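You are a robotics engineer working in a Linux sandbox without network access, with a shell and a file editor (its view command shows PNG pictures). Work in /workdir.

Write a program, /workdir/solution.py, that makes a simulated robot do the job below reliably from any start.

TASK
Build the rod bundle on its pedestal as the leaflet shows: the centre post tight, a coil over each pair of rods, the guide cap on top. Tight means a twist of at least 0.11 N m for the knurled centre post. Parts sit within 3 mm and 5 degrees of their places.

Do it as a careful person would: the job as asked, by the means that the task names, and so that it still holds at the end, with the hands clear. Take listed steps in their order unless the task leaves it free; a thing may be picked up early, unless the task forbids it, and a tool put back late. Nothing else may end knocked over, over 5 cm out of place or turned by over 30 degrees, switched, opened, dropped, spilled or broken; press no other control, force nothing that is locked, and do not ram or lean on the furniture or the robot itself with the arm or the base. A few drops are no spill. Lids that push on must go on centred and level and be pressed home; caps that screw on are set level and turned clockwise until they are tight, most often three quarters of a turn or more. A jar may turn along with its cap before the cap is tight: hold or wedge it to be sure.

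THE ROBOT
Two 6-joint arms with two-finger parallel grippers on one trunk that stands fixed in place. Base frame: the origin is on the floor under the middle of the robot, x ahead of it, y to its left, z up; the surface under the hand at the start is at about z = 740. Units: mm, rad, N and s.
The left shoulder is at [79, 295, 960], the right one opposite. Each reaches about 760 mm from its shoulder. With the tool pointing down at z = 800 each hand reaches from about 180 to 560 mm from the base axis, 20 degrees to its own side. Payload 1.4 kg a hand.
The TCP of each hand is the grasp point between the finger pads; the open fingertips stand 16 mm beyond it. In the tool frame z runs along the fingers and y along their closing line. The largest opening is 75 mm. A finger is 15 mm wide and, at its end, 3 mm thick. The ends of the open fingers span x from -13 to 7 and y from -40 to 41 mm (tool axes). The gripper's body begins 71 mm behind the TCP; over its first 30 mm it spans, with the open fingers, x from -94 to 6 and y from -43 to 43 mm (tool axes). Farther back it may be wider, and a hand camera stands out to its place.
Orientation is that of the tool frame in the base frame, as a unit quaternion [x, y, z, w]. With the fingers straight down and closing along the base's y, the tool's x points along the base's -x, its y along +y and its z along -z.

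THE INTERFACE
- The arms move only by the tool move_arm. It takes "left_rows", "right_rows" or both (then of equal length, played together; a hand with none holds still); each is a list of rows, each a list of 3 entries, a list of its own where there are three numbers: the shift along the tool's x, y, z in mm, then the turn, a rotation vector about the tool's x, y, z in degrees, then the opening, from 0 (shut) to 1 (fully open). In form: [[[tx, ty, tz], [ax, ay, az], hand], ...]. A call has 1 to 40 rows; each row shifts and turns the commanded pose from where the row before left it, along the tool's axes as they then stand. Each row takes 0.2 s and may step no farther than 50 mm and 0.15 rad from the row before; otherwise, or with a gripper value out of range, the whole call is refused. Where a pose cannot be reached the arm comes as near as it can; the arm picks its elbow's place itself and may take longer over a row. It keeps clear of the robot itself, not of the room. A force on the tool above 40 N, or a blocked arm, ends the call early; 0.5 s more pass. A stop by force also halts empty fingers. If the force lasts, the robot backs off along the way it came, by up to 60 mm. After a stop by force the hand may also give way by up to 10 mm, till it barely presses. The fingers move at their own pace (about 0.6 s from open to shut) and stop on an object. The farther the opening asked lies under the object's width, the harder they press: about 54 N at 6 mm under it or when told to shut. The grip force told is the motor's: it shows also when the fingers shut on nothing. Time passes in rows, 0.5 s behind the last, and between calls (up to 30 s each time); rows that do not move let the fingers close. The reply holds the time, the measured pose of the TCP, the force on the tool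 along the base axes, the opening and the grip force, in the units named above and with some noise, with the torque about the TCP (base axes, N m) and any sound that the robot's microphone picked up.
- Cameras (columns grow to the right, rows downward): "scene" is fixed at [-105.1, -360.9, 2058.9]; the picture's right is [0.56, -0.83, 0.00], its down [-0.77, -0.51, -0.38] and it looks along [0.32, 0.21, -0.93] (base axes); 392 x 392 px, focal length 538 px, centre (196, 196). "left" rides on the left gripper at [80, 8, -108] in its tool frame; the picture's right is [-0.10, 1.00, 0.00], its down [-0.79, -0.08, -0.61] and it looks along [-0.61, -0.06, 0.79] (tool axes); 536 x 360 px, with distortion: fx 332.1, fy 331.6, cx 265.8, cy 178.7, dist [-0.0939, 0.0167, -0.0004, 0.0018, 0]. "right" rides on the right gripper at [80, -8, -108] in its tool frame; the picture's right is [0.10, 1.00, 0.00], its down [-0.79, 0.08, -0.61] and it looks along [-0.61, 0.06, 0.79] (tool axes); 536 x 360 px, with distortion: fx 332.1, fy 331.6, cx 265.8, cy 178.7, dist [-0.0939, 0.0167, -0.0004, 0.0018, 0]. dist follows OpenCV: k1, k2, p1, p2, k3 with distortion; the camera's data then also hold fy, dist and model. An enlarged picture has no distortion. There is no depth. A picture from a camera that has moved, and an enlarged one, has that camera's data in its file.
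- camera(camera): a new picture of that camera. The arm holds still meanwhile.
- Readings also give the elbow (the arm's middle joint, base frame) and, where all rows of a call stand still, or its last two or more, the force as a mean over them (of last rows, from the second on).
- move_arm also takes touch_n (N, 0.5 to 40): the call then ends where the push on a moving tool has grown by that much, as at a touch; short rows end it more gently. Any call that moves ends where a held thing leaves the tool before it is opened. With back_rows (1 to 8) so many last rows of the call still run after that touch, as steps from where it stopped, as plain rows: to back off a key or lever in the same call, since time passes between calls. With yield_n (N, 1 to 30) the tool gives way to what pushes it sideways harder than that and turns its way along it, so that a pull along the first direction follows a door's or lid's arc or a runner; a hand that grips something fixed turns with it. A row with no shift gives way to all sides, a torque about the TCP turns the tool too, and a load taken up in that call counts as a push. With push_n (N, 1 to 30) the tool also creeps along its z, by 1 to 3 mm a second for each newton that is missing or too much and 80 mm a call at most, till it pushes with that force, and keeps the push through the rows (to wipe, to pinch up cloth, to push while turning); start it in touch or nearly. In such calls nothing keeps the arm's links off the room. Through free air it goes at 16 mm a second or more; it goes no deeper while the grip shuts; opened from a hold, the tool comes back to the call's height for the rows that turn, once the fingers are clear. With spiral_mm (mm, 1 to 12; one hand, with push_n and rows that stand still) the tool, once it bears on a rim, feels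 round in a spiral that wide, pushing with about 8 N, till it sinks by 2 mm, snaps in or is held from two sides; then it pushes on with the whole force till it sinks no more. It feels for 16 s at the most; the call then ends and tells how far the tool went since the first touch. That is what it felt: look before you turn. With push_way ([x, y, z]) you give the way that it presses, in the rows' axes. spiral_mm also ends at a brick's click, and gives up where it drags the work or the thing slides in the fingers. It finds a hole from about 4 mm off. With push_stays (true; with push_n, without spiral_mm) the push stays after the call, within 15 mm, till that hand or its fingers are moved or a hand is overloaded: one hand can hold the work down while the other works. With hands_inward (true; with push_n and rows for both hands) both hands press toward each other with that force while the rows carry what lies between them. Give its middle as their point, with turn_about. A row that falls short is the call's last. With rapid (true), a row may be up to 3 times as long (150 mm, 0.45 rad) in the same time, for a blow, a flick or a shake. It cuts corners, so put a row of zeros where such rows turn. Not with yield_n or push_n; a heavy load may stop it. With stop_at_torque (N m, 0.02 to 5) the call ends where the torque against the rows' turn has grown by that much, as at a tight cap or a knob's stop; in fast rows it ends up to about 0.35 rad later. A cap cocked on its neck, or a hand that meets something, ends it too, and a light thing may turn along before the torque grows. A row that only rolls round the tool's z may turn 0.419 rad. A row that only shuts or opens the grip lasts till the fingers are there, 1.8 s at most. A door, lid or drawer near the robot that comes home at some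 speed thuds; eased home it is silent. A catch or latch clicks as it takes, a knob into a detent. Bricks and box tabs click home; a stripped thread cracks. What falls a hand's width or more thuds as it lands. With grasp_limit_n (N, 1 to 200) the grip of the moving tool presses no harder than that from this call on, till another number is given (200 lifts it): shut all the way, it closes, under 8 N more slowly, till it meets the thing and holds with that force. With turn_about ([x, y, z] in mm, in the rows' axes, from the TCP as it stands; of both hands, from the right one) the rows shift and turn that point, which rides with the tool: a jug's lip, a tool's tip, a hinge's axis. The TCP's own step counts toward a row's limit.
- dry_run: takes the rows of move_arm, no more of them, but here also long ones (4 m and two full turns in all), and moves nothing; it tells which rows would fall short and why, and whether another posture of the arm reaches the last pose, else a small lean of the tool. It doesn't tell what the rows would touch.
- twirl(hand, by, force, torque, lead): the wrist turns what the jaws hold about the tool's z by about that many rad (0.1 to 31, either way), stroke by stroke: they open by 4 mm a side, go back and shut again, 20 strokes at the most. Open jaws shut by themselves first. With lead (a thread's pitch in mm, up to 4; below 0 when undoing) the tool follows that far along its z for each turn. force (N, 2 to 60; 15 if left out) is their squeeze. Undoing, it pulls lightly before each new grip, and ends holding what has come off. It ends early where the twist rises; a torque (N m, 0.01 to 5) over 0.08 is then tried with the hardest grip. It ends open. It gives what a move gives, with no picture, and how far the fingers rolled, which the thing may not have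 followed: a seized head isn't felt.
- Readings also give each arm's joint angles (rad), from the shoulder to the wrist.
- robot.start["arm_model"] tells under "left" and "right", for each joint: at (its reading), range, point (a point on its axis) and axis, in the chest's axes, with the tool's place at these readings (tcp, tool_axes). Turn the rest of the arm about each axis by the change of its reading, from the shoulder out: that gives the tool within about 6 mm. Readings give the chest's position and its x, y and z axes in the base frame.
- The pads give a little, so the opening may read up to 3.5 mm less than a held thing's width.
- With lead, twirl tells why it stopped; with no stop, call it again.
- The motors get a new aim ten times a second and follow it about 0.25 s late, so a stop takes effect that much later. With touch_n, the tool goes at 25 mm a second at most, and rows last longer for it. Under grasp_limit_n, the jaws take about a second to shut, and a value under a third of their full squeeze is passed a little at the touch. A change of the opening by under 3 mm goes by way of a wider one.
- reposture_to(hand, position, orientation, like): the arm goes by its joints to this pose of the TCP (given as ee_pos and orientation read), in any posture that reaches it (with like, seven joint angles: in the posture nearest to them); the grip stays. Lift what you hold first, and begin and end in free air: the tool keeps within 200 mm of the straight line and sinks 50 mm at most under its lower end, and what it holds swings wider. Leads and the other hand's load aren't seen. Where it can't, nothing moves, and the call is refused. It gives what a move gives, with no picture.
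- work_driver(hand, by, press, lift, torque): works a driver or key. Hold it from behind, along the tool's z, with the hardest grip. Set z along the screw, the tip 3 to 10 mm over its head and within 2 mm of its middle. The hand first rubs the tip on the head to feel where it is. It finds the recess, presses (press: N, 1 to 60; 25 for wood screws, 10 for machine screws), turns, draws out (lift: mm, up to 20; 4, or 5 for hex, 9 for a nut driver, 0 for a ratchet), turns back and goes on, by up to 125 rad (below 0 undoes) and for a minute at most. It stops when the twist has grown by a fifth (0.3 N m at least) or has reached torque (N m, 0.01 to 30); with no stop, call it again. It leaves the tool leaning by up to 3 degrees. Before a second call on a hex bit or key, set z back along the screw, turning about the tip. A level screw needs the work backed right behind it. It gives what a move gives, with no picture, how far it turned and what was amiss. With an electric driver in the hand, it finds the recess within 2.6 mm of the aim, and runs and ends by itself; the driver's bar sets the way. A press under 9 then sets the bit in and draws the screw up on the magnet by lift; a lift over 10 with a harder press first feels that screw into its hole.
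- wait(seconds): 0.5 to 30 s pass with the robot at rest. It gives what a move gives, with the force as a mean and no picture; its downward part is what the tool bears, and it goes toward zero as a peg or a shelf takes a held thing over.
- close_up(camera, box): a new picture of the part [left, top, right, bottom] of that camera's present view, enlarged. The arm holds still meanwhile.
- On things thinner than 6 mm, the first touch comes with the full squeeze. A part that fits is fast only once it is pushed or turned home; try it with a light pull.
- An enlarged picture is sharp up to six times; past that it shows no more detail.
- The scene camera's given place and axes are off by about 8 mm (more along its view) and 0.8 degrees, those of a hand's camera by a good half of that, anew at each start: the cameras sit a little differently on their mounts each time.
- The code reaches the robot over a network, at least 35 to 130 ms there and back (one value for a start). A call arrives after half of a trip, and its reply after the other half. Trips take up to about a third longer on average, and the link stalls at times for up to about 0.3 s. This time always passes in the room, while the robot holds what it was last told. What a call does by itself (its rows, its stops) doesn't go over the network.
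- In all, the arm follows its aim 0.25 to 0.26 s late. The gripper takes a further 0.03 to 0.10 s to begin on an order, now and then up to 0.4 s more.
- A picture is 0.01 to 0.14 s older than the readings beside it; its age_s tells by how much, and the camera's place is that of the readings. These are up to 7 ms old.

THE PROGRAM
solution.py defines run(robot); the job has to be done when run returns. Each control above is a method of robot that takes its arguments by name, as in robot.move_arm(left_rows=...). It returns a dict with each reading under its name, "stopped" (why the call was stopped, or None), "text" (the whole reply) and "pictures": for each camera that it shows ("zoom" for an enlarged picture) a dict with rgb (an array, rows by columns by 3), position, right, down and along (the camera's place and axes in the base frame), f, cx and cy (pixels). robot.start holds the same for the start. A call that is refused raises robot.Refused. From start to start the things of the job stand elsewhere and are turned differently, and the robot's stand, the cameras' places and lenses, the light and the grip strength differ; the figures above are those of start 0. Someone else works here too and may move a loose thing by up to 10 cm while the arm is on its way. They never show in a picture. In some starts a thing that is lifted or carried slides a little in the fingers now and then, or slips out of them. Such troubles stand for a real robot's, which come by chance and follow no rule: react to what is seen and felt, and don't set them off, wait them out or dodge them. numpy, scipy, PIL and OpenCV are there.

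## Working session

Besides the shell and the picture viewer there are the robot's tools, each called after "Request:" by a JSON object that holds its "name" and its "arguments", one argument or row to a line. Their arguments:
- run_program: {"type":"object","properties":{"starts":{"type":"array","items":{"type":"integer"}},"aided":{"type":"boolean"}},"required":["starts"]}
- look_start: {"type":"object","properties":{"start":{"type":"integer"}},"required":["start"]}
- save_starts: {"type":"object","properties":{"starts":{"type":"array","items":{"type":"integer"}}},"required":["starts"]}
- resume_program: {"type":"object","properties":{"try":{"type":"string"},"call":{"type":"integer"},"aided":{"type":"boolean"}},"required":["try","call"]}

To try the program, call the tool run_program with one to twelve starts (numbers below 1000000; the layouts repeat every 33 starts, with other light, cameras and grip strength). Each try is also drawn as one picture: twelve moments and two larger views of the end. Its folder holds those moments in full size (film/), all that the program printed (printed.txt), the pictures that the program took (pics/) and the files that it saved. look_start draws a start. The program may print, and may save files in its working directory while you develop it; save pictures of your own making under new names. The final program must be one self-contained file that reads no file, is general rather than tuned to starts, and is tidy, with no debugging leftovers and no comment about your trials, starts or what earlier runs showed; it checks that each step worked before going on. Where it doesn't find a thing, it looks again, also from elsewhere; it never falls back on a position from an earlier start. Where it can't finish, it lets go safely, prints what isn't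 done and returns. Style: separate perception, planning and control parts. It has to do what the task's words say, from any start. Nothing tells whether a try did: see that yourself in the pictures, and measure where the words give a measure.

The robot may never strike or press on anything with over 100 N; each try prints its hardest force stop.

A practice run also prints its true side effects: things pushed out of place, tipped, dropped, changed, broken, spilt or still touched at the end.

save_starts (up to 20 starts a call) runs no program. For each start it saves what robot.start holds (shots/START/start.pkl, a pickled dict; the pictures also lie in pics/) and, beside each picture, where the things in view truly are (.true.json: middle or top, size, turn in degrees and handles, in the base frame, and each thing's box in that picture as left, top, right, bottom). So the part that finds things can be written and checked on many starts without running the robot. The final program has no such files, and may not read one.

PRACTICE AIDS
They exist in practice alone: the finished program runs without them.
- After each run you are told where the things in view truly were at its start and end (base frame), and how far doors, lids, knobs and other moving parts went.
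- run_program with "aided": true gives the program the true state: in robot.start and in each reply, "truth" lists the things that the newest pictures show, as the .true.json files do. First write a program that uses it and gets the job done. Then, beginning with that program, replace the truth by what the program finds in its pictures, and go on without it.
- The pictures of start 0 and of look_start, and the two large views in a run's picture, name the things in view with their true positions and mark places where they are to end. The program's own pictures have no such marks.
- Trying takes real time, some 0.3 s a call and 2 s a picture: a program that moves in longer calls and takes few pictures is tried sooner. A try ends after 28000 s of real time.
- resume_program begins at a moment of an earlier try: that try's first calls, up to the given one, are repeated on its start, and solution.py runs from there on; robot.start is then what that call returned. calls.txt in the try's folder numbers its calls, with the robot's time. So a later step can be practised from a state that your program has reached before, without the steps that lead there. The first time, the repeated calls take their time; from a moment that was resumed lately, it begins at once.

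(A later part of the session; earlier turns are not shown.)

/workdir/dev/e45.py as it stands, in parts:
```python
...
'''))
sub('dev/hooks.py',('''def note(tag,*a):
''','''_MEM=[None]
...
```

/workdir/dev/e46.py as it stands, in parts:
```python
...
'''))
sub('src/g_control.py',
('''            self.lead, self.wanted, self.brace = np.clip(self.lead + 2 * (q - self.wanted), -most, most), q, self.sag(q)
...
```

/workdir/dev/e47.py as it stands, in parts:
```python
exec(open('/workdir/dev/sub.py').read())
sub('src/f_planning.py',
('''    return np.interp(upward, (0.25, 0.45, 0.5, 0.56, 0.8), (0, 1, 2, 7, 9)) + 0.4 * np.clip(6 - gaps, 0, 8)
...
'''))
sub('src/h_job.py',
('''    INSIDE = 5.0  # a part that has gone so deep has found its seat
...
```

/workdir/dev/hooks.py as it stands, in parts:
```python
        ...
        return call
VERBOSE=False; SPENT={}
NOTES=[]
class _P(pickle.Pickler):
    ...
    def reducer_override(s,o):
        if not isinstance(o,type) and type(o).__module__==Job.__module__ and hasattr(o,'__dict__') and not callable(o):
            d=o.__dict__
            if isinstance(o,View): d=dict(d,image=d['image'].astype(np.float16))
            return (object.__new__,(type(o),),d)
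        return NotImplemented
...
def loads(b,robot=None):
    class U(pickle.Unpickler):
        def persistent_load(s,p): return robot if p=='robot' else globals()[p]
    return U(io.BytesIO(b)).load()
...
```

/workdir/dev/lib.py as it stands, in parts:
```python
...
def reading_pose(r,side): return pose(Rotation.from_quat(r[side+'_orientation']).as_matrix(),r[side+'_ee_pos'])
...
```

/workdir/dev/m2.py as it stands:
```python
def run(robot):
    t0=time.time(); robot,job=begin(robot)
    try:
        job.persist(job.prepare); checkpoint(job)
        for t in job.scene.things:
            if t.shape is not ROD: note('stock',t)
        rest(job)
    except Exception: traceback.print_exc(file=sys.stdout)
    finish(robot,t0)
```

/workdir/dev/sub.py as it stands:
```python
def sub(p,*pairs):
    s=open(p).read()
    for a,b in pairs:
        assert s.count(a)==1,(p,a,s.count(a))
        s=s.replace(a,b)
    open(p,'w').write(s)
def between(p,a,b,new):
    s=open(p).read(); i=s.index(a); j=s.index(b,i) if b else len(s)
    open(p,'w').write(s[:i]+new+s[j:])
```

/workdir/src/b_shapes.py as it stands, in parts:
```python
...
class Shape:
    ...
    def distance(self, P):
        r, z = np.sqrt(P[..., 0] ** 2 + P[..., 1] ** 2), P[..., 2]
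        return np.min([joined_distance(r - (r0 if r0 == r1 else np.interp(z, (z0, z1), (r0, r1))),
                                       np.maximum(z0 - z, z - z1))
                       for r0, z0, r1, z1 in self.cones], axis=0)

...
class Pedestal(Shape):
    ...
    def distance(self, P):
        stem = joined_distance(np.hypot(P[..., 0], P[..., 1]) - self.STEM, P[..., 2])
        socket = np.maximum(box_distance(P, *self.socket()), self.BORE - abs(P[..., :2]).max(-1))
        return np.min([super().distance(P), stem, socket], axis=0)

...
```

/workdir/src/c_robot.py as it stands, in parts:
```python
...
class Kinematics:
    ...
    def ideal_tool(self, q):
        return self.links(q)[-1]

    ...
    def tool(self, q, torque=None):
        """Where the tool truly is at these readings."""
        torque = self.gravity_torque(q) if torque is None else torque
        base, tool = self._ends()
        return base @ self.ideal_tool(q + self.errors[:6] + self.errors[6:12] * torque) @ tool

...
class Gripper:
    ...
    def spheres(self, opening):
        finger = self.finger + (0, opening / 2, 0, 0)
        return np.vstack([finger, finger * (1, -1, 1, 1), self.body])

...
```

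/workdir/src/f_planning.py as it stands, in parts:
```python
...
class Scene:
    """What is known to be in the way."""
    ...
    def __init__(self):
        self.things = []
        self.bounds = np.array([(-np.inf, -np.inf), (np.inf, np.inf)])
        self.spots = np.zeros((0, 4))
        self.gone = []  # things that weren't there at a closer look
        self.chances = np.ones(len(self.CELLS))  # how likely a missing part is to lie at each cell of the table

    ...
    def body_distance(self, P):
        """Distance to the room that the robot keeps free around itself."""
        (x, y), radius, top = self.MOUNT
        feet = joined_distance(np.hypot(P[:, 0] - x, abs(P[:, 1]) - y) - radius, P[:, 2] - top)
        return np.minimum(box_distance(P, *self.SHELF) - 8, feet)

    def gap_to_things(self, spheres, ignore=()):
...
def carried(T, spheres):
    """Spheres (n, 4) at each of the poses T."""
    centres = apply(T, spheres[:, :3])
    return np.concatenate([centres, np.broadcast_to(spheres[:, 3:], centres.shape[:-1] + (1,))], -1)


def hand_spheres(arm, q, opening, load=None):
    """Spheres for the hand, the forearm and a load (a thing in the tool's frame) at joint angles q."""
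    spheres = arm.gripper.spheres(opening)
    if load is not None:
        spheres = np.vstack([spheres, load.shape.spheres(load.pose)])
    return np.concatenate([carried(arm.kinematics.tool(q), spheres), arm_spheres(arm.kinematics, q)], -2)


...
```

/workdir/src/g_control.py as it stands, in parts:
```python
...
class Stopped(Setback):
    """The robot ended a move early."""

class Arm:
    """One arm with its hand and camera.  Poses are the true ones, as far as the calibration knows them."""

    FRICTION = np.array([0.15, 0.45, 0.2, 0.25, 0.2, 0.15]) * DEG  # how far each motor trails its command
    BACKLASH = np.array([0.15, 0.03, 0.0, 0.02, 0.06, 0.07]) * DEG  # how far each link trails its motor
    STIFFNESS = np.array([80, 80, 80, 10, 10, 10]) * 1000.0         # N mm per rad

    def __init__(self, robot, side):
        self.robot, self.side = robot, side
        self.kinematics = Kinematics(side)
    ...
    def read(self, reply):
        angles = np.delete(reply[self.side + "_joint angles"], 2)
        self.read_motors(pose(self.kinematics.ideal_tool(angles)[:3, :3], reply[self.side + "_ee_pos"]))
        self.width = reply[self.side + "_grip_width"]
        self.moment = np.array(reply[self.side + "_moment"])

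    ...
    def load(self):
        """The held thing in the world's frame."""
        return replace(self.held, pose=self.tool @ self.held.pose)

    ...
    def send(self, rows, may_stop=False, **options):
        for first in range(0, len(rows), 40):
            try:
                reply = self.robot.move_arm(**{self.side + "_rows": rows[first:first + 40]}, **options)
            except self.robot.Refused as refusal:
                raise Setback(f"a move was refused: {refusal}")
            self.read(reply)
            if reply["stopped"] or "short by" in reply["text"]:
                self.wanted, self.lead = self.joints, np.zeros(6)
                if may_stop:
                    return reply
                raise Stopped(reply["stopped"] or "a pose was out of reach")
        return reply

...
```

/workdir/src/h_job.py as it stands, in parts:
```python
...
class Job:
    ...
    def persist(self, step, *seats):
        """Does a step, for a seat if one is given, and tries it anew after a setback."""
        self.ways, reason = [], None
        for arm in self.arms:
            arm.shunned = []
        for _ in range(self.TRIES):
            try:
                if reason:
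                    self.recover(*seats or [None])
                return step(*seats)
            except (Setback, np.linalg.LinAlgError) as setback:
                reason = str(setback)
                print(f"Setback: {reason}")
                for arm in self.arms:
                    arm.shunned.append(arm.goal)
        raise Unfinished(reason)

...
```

```bash
cd /workdir; ls -la runs/042_start101 | grep -v job_; ls -la runs/042_start127 | grep -v job_; tail -3 runs/042_start101/calls.txt | cut -c1-200; df -h /workdir | tail -1; free -m | head -2; for r in runs/042_*; do echo == $r; grep -n "Setback\|ROLL\|STOP\|Traceback\|grounded\|search\|stray" $r/printed.txt | cut -c1-170; grep -c " peck:" $r/printed.txt; done
```

```text
total 46528
drwxr-xr-x  4 agent agent    4096 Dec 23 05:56 .
drwxr-xr-x 66 agent agent    4096 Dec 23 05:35 ..
-rw-r--r--  1 agent agent    9548 Jan  1  1970 calls.txt
drwxr-xr-x  2 agent agent    4096 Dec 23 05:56 film
-rw-r--r--  1 agent agent 1015474 Jan  1  1970 film.png
-rw-r--r--  1 agent agent       0 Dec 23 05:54 notes.pkl
drwxr-xr-x  2 agent agent   12288 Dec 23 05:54 pics
-rw-r--r--  1 agent agent   31765 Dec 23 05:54 printed.txt
-rw-r--r--  1 agent agent  153848 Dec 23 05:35 solution.py
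total 335012
drwxr-xr-x  4 agent agent      4096 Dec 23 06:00 .
drwxr-xr-x 66 agent agent      4096 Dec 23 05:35 ..
-rw-r--r--  1 agent agent     11233 Jan  1  1970 calls.txt
drwxr-xr-x  2 agent agent      4096 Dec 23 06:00 film
-rw-r--r--  1 agent agent   1132183 Jan  1  1970 film.png
-rw-r--r--  1 agent agent   3927248 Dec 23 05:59 log.pkl
-rw-r--r--  1 agent agent 291291487 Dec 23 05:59 notes.pkl
drwxr-xr-x  2 agent agent     12288 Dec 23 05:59 pics
-rw-r--r--  1 agent agent     37684 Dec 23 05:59 printed.txt
-rw-r--r--  1 agent agent    153848 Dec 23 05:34 solution.py
461 770.7 s move_arm
462 770.8 s close_up
463 775.0 s move_arm
/dev/vda        252G   14G   69G  17% /
               total        used        free      shared  buff/cache   available
Mem:            3984         344        2709          13        1160        3640
== runs/042_start101
85:   [131] move_arm {'rapid': True, 'stop_at_torque': 0.08} STOP: stopped in row 7 (right hand): the torque grew by the amount asked; the commanded pose is now the measu
293:ROLL 0
25
== runs/042_start104
87:   [130] move_arm {'rapid': True, 'stop_at_torque': 0.08} STOP: stopped in row 14 (right hand): the torque grew by the amount asked; the commanded pose is now the meas
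302:ROLL 0
25
== runs/042_start105
88:   [131] move_arm {'rapid': True, 'stop_at_torque': 0.08} STOP: stopped in row 14 (right hand): the torque grew by the amount asked; the commanded pose is now the meas
257:ROLL 0
18
== runs/042_start106
91:   [131] move_arm {'rapid': True, 'stop_at_torque': 0.08} STOP: stopped in row 7 (right hand): the torque grew by the amount asked; the commanded pose is now the measu
276:ROLL 0
22
== runs/042_start109
81:   [129] move_arm {'rapid': True, 'stop_at_torque': 0.08} STOP: stopped in row 7 (right hand): the torque grew by the amount asked; the commanded pose is now the measu
269:ROLL 0
19
== runs/042_start127
59:[76 126s] search: 
87:   [140] move_arm {'rapid': True, 'stop_at_torque': 0.08} STOP: stopped in row 7 (right hand): the torque grew by the amount asked; the commanded pose is now the measu
310:ROLL 0
316:   [355] move_arm {} STOP: None | right hand out of reach, approached as far as the arm can: row 1 (row 1: the arm would meet the robot's body; short by 9.0 mm and 0.
317:Setback: a pose was out of reach
323:   [361] move_arm {} STOP: None | right hand out of reach, approached as far as the arm can: row 1 (row 1: the arm would meet the robot's body; short by 6.0 mm and 0.
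324:Setback: a pose was out of reach
351:Setback: the coil isn't seen where it was
380:Setback: the coil isn't where it was
382:[415 716s] search: 
26
== runs/042_start128
82:   [126] move_arm {'rapid': True, 'stop_at_torque': 0.08} STOP: stopped in row 8 (right hand): the torque grew by the amount asked; the commanded pose is now the measu
257:ROLL 0
19
== runs/042_start131
51:Setback: the collar isn't where it was
53:[60 112s] search: 
92:   [134] move_arm {'rapid': True, 'stop_at_torque': 0.08} STOP: stopped in row 7 (right hand): the torque grew by the amount asked; the commanded pose is now the measu
104:Setback: the rack isn't seen clearly
298:ROLL 0
23
```

```bash
cd /workdir && python - <<'EOF'
exec(open('dev/sub.py').read())
sub('dev/hooks.py',("d=dict(d,image=d['image'].astype(np.float16))","d=dict(d,image=s.__dict__.setdefault('half',{}).setdefault(id(d['image']),d['image'].astype(np.float16)))"))
EOF
sed -n '311,390p' runs/042_start127/printed.txt | grep -v " see: \| tip: \| held: \|confirm" | cut -c1-260; echo; sed -n '44,58p;98,112p' runs/042_start131/printed.txt | grep -v " see: \| tip: \| held: \|confirm" | cut -c1-200
```

```text
[350 586s] arrived: 15 19 [-4.4 -2.3  4.3]
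[351 586s] inspect: coil [236.6 171.2 758.5] tilt 0.5 sc 1.00/60
[351 586s] grasp: right cost 7.3 w 39/63 pitch 10 h 7 coil [236.6 171.2 758.5] tilt 0.5 sc 1.00/76
[352 592s] arrived: 10 15 [ 3.8  5.1 -1.7]
[353 592s] above: coil [237.  170.4 756.9] tilt 0.4 sc 0.95/72 [-0.7 -0.5 -1.6  0.4 -0.3  0.1]
   [355] move_arm {} STOP: None | right hand out of reach, approached as far as the arm can: row 1 (row 1: the arm would meet the robot's body; short by 9.0 mm and 0.0 rad) / right joints allow a turn about the tool's z of: [2.269, 0.0]
Setback: a pose was out of reach
[356 599s] arrived: 12 20 [-3.5 -0.3 -0.1]
[357 599s] inspect: coil [236.9 171.8 757.6] tilt 0.7 sc 1.00/60
[357 599s] grasp: right cost 9.0 w 39/63 pitch 20 h 7 coil [236.9 171.8 757.6] tilt 0.7 sc 1.00/76
[358 605s] arrived: 12 21 [-0.9 -8.7  4.7]
[359 605s] above: coil [236.8 170.7 756. ] tilt 0.5 sc 0.91/69 [-1.1 -0.1 -1.6 -0.2 -0.1 -0.1]
   [361] move_arm {} STOP: None | right hand out of reach, approached as far as the arm can: row 1 (row 1: the arm would meet the robot's body; short by 6.0 mm and 0.0 rad) / right joints allow a turn about the tool's z of: [2.269, 0.0]
Setback: a pose was out of reach
[362 615s] arrived: 29 34 [ 5.8  1.3 -0.7]
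[363 618s] arrived: 11 11 [-0.3 -2.1  1.6]
[364 618s] inspect: coil [258.  -50.  757.3] tilt 0.5 sc 1.00/69
[364 618s] grasp: left cost 9.1 w 20/44 pitch 30 h 7 coil [258.  -50.  757.3] tilt 0.5 sc 1.00/71
[365 624s] arrived: 19 19 [ 5.  -0.4 -1.1]
[366 624s] above: coil [258.4 -49.7 756.2] tilt 0.6 sc 0.93/56 [-0.1 -0.4 -1.1 -0.5 -0.5 -0.6]
[371 629s] closed: 19.30 [-0.3 -0.4  2.1 -0.  -0.1  0.1]
[373 632s] place: coil [412.7 -63.2 823. ] 48 7.30
[374 638s] arrived: 17 20 [ 1.3 -0.3 -0.2]
[376 641s] peck: [-0.8  0.4 -8.9] [-3.9  1.8 -3.5]
[377 642s] sink: [ 0.6 -1.4 73.5] 70.00 [ 1.5 -2.   0.4]
[378 643s] sink: [ 1.1 -1.7 55.3] 48.00 [-0.5 -0.2 -0.2]
[382 651s] arrived: 4 4 [ 1.  -0.9 -0.2]
checkpoint 383
[384 655s] arrived: 8 8 [-3.2 -0.5  2.1]
[385 655s] inspect: coil [603.4 232.4 757.7] tilt 0.5 sc 0.98/57
[385 655s] grasp: left cost 10.1 w 39/63 pitch 30 h 7 coil [603.4 232.4 757.7] tilt 0.5 sc 0.98/76
[386 660s] arrived: 17 17 [ 6.8 -5.8  3.8]
[387 660s] above: coil [603.4 232.4 757.7] tilt 0.5 sc 0.00/0 [0. 0. 0. 0. 0. 0.]
Setback: the coil isn't seen where it was
[388 664s] arrived: 11 11 [-4.6  1.4 -0.8]
[389 672s] arrived: 29 29 [-1.1  0.3  0.3]
[390 672s] inspect: coil [236.  172.  757.4] tilt 0.6 sc 0.98/59
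[390 672s] grasp: right cost 10.5 w 39/55 pitch 20 h 7 coil [236.  172.  757.4] tilt 0.6 sc 0.98/76
[391 677s] arrived: 10 15 [ 0.4  2.2 -1.8]
[392 677s] above: coil [237.4 171.  756.6] tilt 0.4 sc 0.87/66 [-0.6 -1.6 -0.8 -0.2 -0.2 -0.1]
[397 683s] closed: 38.30 [ 0.3 -1.1 -0.2  0.  -0.  -0.1]
[399 685s] place: coil [384.  -91.2 823. ] 72 7.99
[400 690s] arrived: 19 20 [1.2 1.2 4.4]
[402 693s] peck: [ -1.3  -1.5 -11.1] [0.9 0.4 0.1]
[403 694s] sink: [ 1.4  0.6 73.1] 72.00 [ 0.9 -0.6  0.3]
[407 702s] arrived: 11 11 [4.1 0.6 6.1]
checkpoint 408
[409 708s] arrived: 20 20 [1.  1.6 0.3]
[410 710s] arrived: 10 10 [-3.2 -1.  -3.2]
[411 710s] inspect: coil [603.4 232.4 757.7] tilt 0.5 sc 0.00/0
[411 710s] inspect: coil [603.4 232.4 757.7] tilt 0.5 sc 0.00/0
[411 710s] inspect: coil [603.4 232.4 757.7] tilt 0.5 sc 0.00/0
[412 714s] arrived: 11 11 [ 3.2 -1.9  2.9]
[413 714s] inspect1: coil [603.4 232.4 757.7] tilt 0.5 sc 0.00/0
[413 714s] inspect2: coil [603.4 232.4 757.7] tilt 0.5 sc 0.00/0
Setback: the coil isn't where it was
[414 716s] arrived: 6 6 [-1.4 -1.6 -3.2]
[415 716s] search: 
[416 719s] arrived: 8 8 [-0.7  2.   1.8]
[417 719s] inspect: coil [534.7 166.3 759.3] tilt 1.3 sc 0.95/57
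[417 719s] grasp: left cost 10.2 w 39/63 pitch 30 h 7 coil [534.7 166.3 759.3] tilt 1.3 sc 0.95/63
[418 724s] arrived: 17 17 [ 2.8 -0.7  3.1]
[419 724s] above: coil [534.2 165.4 756.2] tilt 0.3 sc 0.97/71 [-0.3 -1.1 -3.  -1.4 -0.4  0.4]
[423 729s] closed: 38.40 [ 0.2  1.6  0.7 -0.1  0.  -0.3]
[425 731s] place: coil [384.7 -34.5 823. ] 64 8.64
[426 736s] arrived: 17 18 [-1.8  0.4  3.1]

[55 102s] arrived: 6 6 [-0.2  2.8  0.7]
[56 102s] inspect: collar [ 262.1 -379.1  772.7] tilt 1.1 sc 0.19/54
[56 102s] inspect: collar [ 253.1 -427.8  772.6] tilt 0.9 sc 0.76/198
[56 102s] inspect: collar [ 253.1 -427.8  772.6] tilt 0.9 sc 0.76/198
[57 106s] arrived: 10 10 [-3.4 -0.  -1.6]
[58 106s] inspect1: collar [ 252.9 -428.2  773.4] tilt 1.1 sc 0.48/250
[58 106s] inspect2: collar [ 252.9 -428.2  773.4] tilt 1.1 sc 0.48/250
Setback: the collar isn't where it was
[59 112s] arrived: 7 7 [0.2 0.8 0. ]
[60 112s] search: 
[61 114s] arrived: 4 4 [1.9 3.9 0.3]
[62 114s] inspect: collar [ 240.2 -467.5  774. ] tilt 1.0 sc 0.91/257
[62 114s] grasp: right cost 2.3 w 24/48 pitch 10 h 13 collar [ 240.2 -467.5  774. ] tilt 1.0 sc 0.91/241
[63 119s] arrived: 19 19 [ 4.7 -0.4  1.8]
[64 119s] above: collar [ 241.5 -466.9  772.6] tilt 0.5 sc 0.84/235 [ 0.9  1.1 -1.4  0.7 -0.2 -0. ]
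[151 290s] arrived: 11 16 [2.6 1.1 2.7]
checkpoint 152
[153 304s] arrived: 23 23 [ 1.4  0.7 -1.6]
[154 304s] rack: rack [418.2 112.1 757.8] tilt 0.1 sc 1.00/36
Setback: the rack isn't seen clearly
[155 315s] arrived: 12 12 [0.7 0.7 3.7]
[156 315s] rack: rack [418.7 112.6 755. ] tilt 0.1 sc 0.97/75
[156 315s] grasp: right cost 4.1 w 7/31 pitch 20 h 88 rod [400.6  54.2 808.1] tilt 0.0 sc 0.00/0
[157 327s] arrived: 16 29 [-0.3 -1.6 -2.4]
[158 327s] above: rod [400.9  54.2 808.3] tilt 0.3 sc 0.82/66 [ 0.   0.1  0.2  0.1  0.2 -0. ]
[163 333s] closed: 6.50 [-0.5 -0.8  0.8 -0.  -0.2 -0.1]
[165 335s] place: rod [ 388.4 -134.5  785.8] 8 2.16
[166 342s] arrived: 20 23 [2.  1.7 5. ]
```

```bash
cd /workdir && cat > dev/q45.py <<'EOF'
exec(open('/workdir/dev/lib.py').read())
start,log=pickle.load(open('runs/042_start127/log.pkl','rb'))
cps=sorted(glob.glob('runs/042_start127/job_3*.pkl')); print(cps)
n,job=loads(open([c for c in cps if int(c[-7:-4])<350][-1],'rb').read(),None)
arm=job.arms[1]; sc=job.scene
for c in (354,355,360,361,394,395,396):
    r=log[c-1][2]; arm.read(r); q=arm.joints
    S=hand_spheres(arm,q,63.); d=sc.body_distance(S[:,:3])-S[:,3]; i=np.argmin(d)
    Ti=arm.kinematics.ideal_tool(arm.motors); G=carried(Ti,arm.gripper.spheres(63.)); di=sc.body_distance(G[:,:3])-G[:,3]
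    L=job.arms[0]; L.read(r); SL=hand_spheres(L,L.joints,75.); dd=(distance(S[:,None,:3],SL[:,:3])-S[:,None,3]-SL[:,3]).min()
    print(c,r['right_ee_pos'],arm.tool[:3,3],'x',arm.tool[:3,0],'body',d.min().round(1),S[i],'ideal',di.min().round(1),G[np.argmin(di)],'other',dd.round(0))
EOF
python dev/q45.py; sed -n 1,128p src/c_robot.py | grep -n "class Gripper" -A60
```

```text
['runs/042_start127/job_306.pkl', 'runs/042_start127/job_327.pkl', 'runs/042_start127/job_346.pkl', 'runs/042_start127/job_383.pkl']
354 [222.4, 178.8, 811.1] [236.95 169.38 804.77] x [-0.22 -0.96 -0.16] body 9.7 [188.23 169.01 860.98   5.5 ] ideal -4.8 [172.65 174.28 866.22   5.5 ] other 118.0
355 [222.8, 181.0, 810.8] [237.42 171.54 804.41] x [-0.22 -0.96 -0.17] body 10.1 [188.58 170.82 860.52   5.5 ] ideal -4.7 [172.94 176.17 865.8    5.5 ] other 117.0
360 [223.5, 181.6, 826.6] [235.15 172.42 819.11] x [-0.2  -0.92 -0.35] body 8.1 [186.31 163.2  865.56   5.5 ] ideal -2.0 [176.11 171.24 864.97   5.5 ] other 140.0
361 [223.6, 182.1, 826.1] [235.3  173.03 819.05] x [-0.2  -0.92 -0.35] body 8.2 [186.46 163.66 865.47   5.5 ] ideal -2.0 [176.22 171.65 864.46   5.5 ] other 140.0
394 [224.4, 183.3, 807.9] [236.11 174.01 800.77] x [-0.2  -0.91 -0.36] body 6.4 [184.89 162.13 853.4    5.5 ] ideal -6.2 [172.3  167.96 858.74   5.5 ] other 148.0
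395 [224.0, 183.9, 785.5] [236.88 173.98 778.34] x [-0.2  -0.91 -0.35] body 7.2 [185.72 162.77 831.18   5.5 ] ideal -6.5 [171.96 169.11 836.57   5.5 ] other 162.0
396 [225.6, 178.7, 779.0] [237.74 168.92 771.97] x [-0.21 -0.92 -0.34] body 8.2 [186.73 158.42 825.09   5.5 ] ideal -4.7 [173.75 164.51 830.43   5.5 ] other 166.0
87:class Gripper:
88-    """The hand in the tool's frame: convex pieces for what it hides, spheres for what it may touch."""
89-
90-    FULL = 75.0
91-    # Cuts through a finger: z, least x, greatest x, thickness.
92-    CUTS = np.array([(16, -3.7, 7, 2.85), (0, -17.8, 7.5, 5.35), (-12, -34, 7.5, 7.4), (-22, -51, 7.5, 11.5),
93-                     (-35, -94, 7.5, 16.5), (-58, -94, 7.5, 22)])
94-
95-    def __init__(self, camera_place):
96-        finger = []
97-        for z in np.r_[16:-23:-3.8, -29:-59:-7]:
98-            low, high, thick = (np.interp(-z, -self.CUTS[:, 0], self.CUTS[:, k]) for k in (1, 2, 3))
99-            radius = min(thick / 2, 5.5)
100-            along = np.linspace(low + radius, high - radius, int((high - low) / max(3.5, 1.5 * radius)) + 1)
101-            finger += [(x, y, z, radius) for x in along for y in {radius, thick - radius}]
102-        self.finger = np.array(finger)
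103-        body = [(x, y, z, 14) for x in np.linspace(-82, -5, 6) for y in np.linspace(-36, 36, 6) for z in (-72, -88)]
104-        body += [(-44, 0, z, 33) for z in (-105, -130, -155)]
105-        body += [(*(camera_place + (4, 0, -6)), 23)]
106-        body += [(*p, 12) for p in np.linspace(camera_place + (0, 0, -12), (-10, 0, -110), 7)]
107-        self.body = np.array(body)
108-
109-    def spheres(self, opening):
110-        finger = self.finger + (0, opening / 2, 0, 0)
111-        return np.vstack([finger, finger * (1, -1, 1, 1), self.body])
112-
113-    def pieces(self, opening):
114-        pieces = [np.array([(x, y, z) for x in (-95, 8) for y in (-50, 50) for z in (-56, -95)])]
115-        for side in (1, -1):
116-            for cuts in zip(self.CUTS, self.CUTS[1:]):
117-                pieces.append(np.array([(x, side * (opening / 2 + y), z) for z, low, high, thick in cuts
118-                                        for x in (low, high) for y in (0, thick)]))
119-        return pieces
120-
121-
122-def arm_spheres(kinematics, q):
123-    """Spheres around the forearm and the wrist, for each row of joint angles."""
124-    frames = kinematics.links(q)
125-    along = [(2, (-60, 0, z), 40) for z in (0, 60, 120, 180, 245)] + [(3, (0, 0, 35), 42), (4, (0, 0, 0), 42)]
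126-    centres = np.stack([frames[link][..., :3, :] @ np.r_[p, 1] for link, p, _ in along], -2)
127-    radii = np.broadcast_to([[r] for *_, r in along], centres.shape[:-1] + (1,))
128-    return np.concatenate([centres, radii], -1)
```

```bash
cd /workdir && grep -l "robot's body" runs/*/printed.txt; cat > dev/q46.py <<'EOF'
exec(open('/workdir/dev/lib.py').read())
sc=Scene()
for run in sorted(glob.glob('runs/03[0-9]*')+glob.glob('runs/04*')):
    if not os.path.exists(run+'/log.pkl') or not glob.glob(run+'/job_*.pkl'): continue
    try: start,log=pickle.load(open(run+'/log.pkl','rb')); n,job=loads(open(sorted(glob.glob(run+'/job_*.pkl'))[0],'rb').read(),None)
    except Exception as e: continue
    out=[]
    for c,(name,kw,r) in enumerate(log,1):
        if name!='move_arm': continue
        side='left' if 'left_rows' in kw else 'right'; arm=job.arms[side=='right']
        G=carried(reading_pose(r,side),arm.gripper.body); d=sc.body_distance(G[:,:3])-G[:,3]
        hit="robot's body" in r['text']
        if d.min()<8 or hit: out.append((round(float(d.min()),1),hit,c,int(np.argmin(d))))
    if out: print(run,sorted(out)[:5],[o for o in out if o[1]])
EOF
python dev/q46.py
```

```text
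runs/023_start29/printed.txt
runs/024_start29/printed.txt
runs/042_start127/printed.txt
runs/040_start102 [(0.9, False, 86, 60), (0.9, False, 87, 60), (1.3, False, 85, 60), (2.8, False, 84, 60), (3.0, False, 392, 0)] []
runs/041_start101 [(5.7, False, 523, 75), (6.6, False, 524, 75), (6.8, False, 522, 75), (7.9, False, 527, 75), (8.0, False, 521, 75)] []
runs/041_start103 [(0.8, False, 419, 75), (1.1, False, 421, 75), (1.1, False, 422, 75), (1.3, False, 420, 75), (2.3, False, 418, 75)] []
runs/041_start107 [(1.7, False, 392, 75), (3.0, False, 393, 75), (3.6, False, 394, 75), (3.6, False, 395, 75)] []
runs/042_start106 [(2.0, False, 319, 71), (2.8, False, 317, 70), (3.0, False, 318, 71), (3.5, False, 324, 71), (3.7, False, 321, 70)] []
runs/042_start127 [(-3.8, False, 395, 71), (-3.2, False, 396, 71), (-2.6, False, 397, 71), (-2.5, False, 398, 71), (0.9, False, 394, 70)] [(6.2, True, 355, 70), (15.0, True, 361, 70)]
runs/042_start128 [(5.3, False, 79, 10), (5.3, False, 80, 10), (6.5, False, 81, 10), (6.7, False, 78, 34), (7.8, False, 391, 75)] []
runs/042_start131 [(6.0, False, 383, 61), (6.4, False, 384, 61), (6.4, False, 385, 61)] []
```

```bash
cd /workdir && python - <<'EOF'
exec(open('dev/sub.py').read())
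sub('src/g_control.py',('''class Arm:
''','''class Cramped(Stopped):
    """The robot kept a hand off its own body."""


class Arm:
'''),
('''                raise Stopped(reply["stopped"] or "a pose was out of reach")
''','''                if "robot's body" in reply["text"]:
                    raise Cramped("the hand came too near the robot's body")
                raise Stopped(reply["stopped"] or "a pose was out of reach")
'''))
sub('src/f_planning.py',('''        self.gone = []  # things''','''        self.berth = 0.0  # how much more room than usual is left around the robot's body
        self.gone = []  # things'''),
('''- 8, feet)
''','''- 8, feet) - self.berth
'''))
sub('src/h_job.py',('''        self.ways, reason = [], None
''','''        self.ways, self.scene.berth, reason = [], 0.0, None
'''),('''                print(f"Setback: {reason}")
''','''                print(f"Setback: {reason}")
                self.scene.berth += 5 * isinstance(setback, Cramped)
'''))
# development output goes to a file
sub('dev/hooks.py',('''VERBOSE=False;''','''import builtins
_LOG=[]
def print(*a,**k):
    text=' '.join(str(x) for x in a)
    if 'ROBOT' in globals() and isinstance(ROBOT,Tap):
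        if not _LOG: _LOG.append(open('notes.txt','w',buffering=1))
        _LOG[0].write(text+'\\n')
        if text.startswith(('[','checkpoint','   [')): return
    builtins.print(*a,**k)
VERBOSE=False;'''))
EOF
./build.sh dev/m2.py && python -c "import ast;ast.parse(open('solution.py').read())" && rm -f runs/04[01]_*/notes.pkl runs/03*/notes.pkl; df -h . | tail -1
```

```text
3029 solution.py
/dev/vda        252G  8.8G   73G  11% /
```

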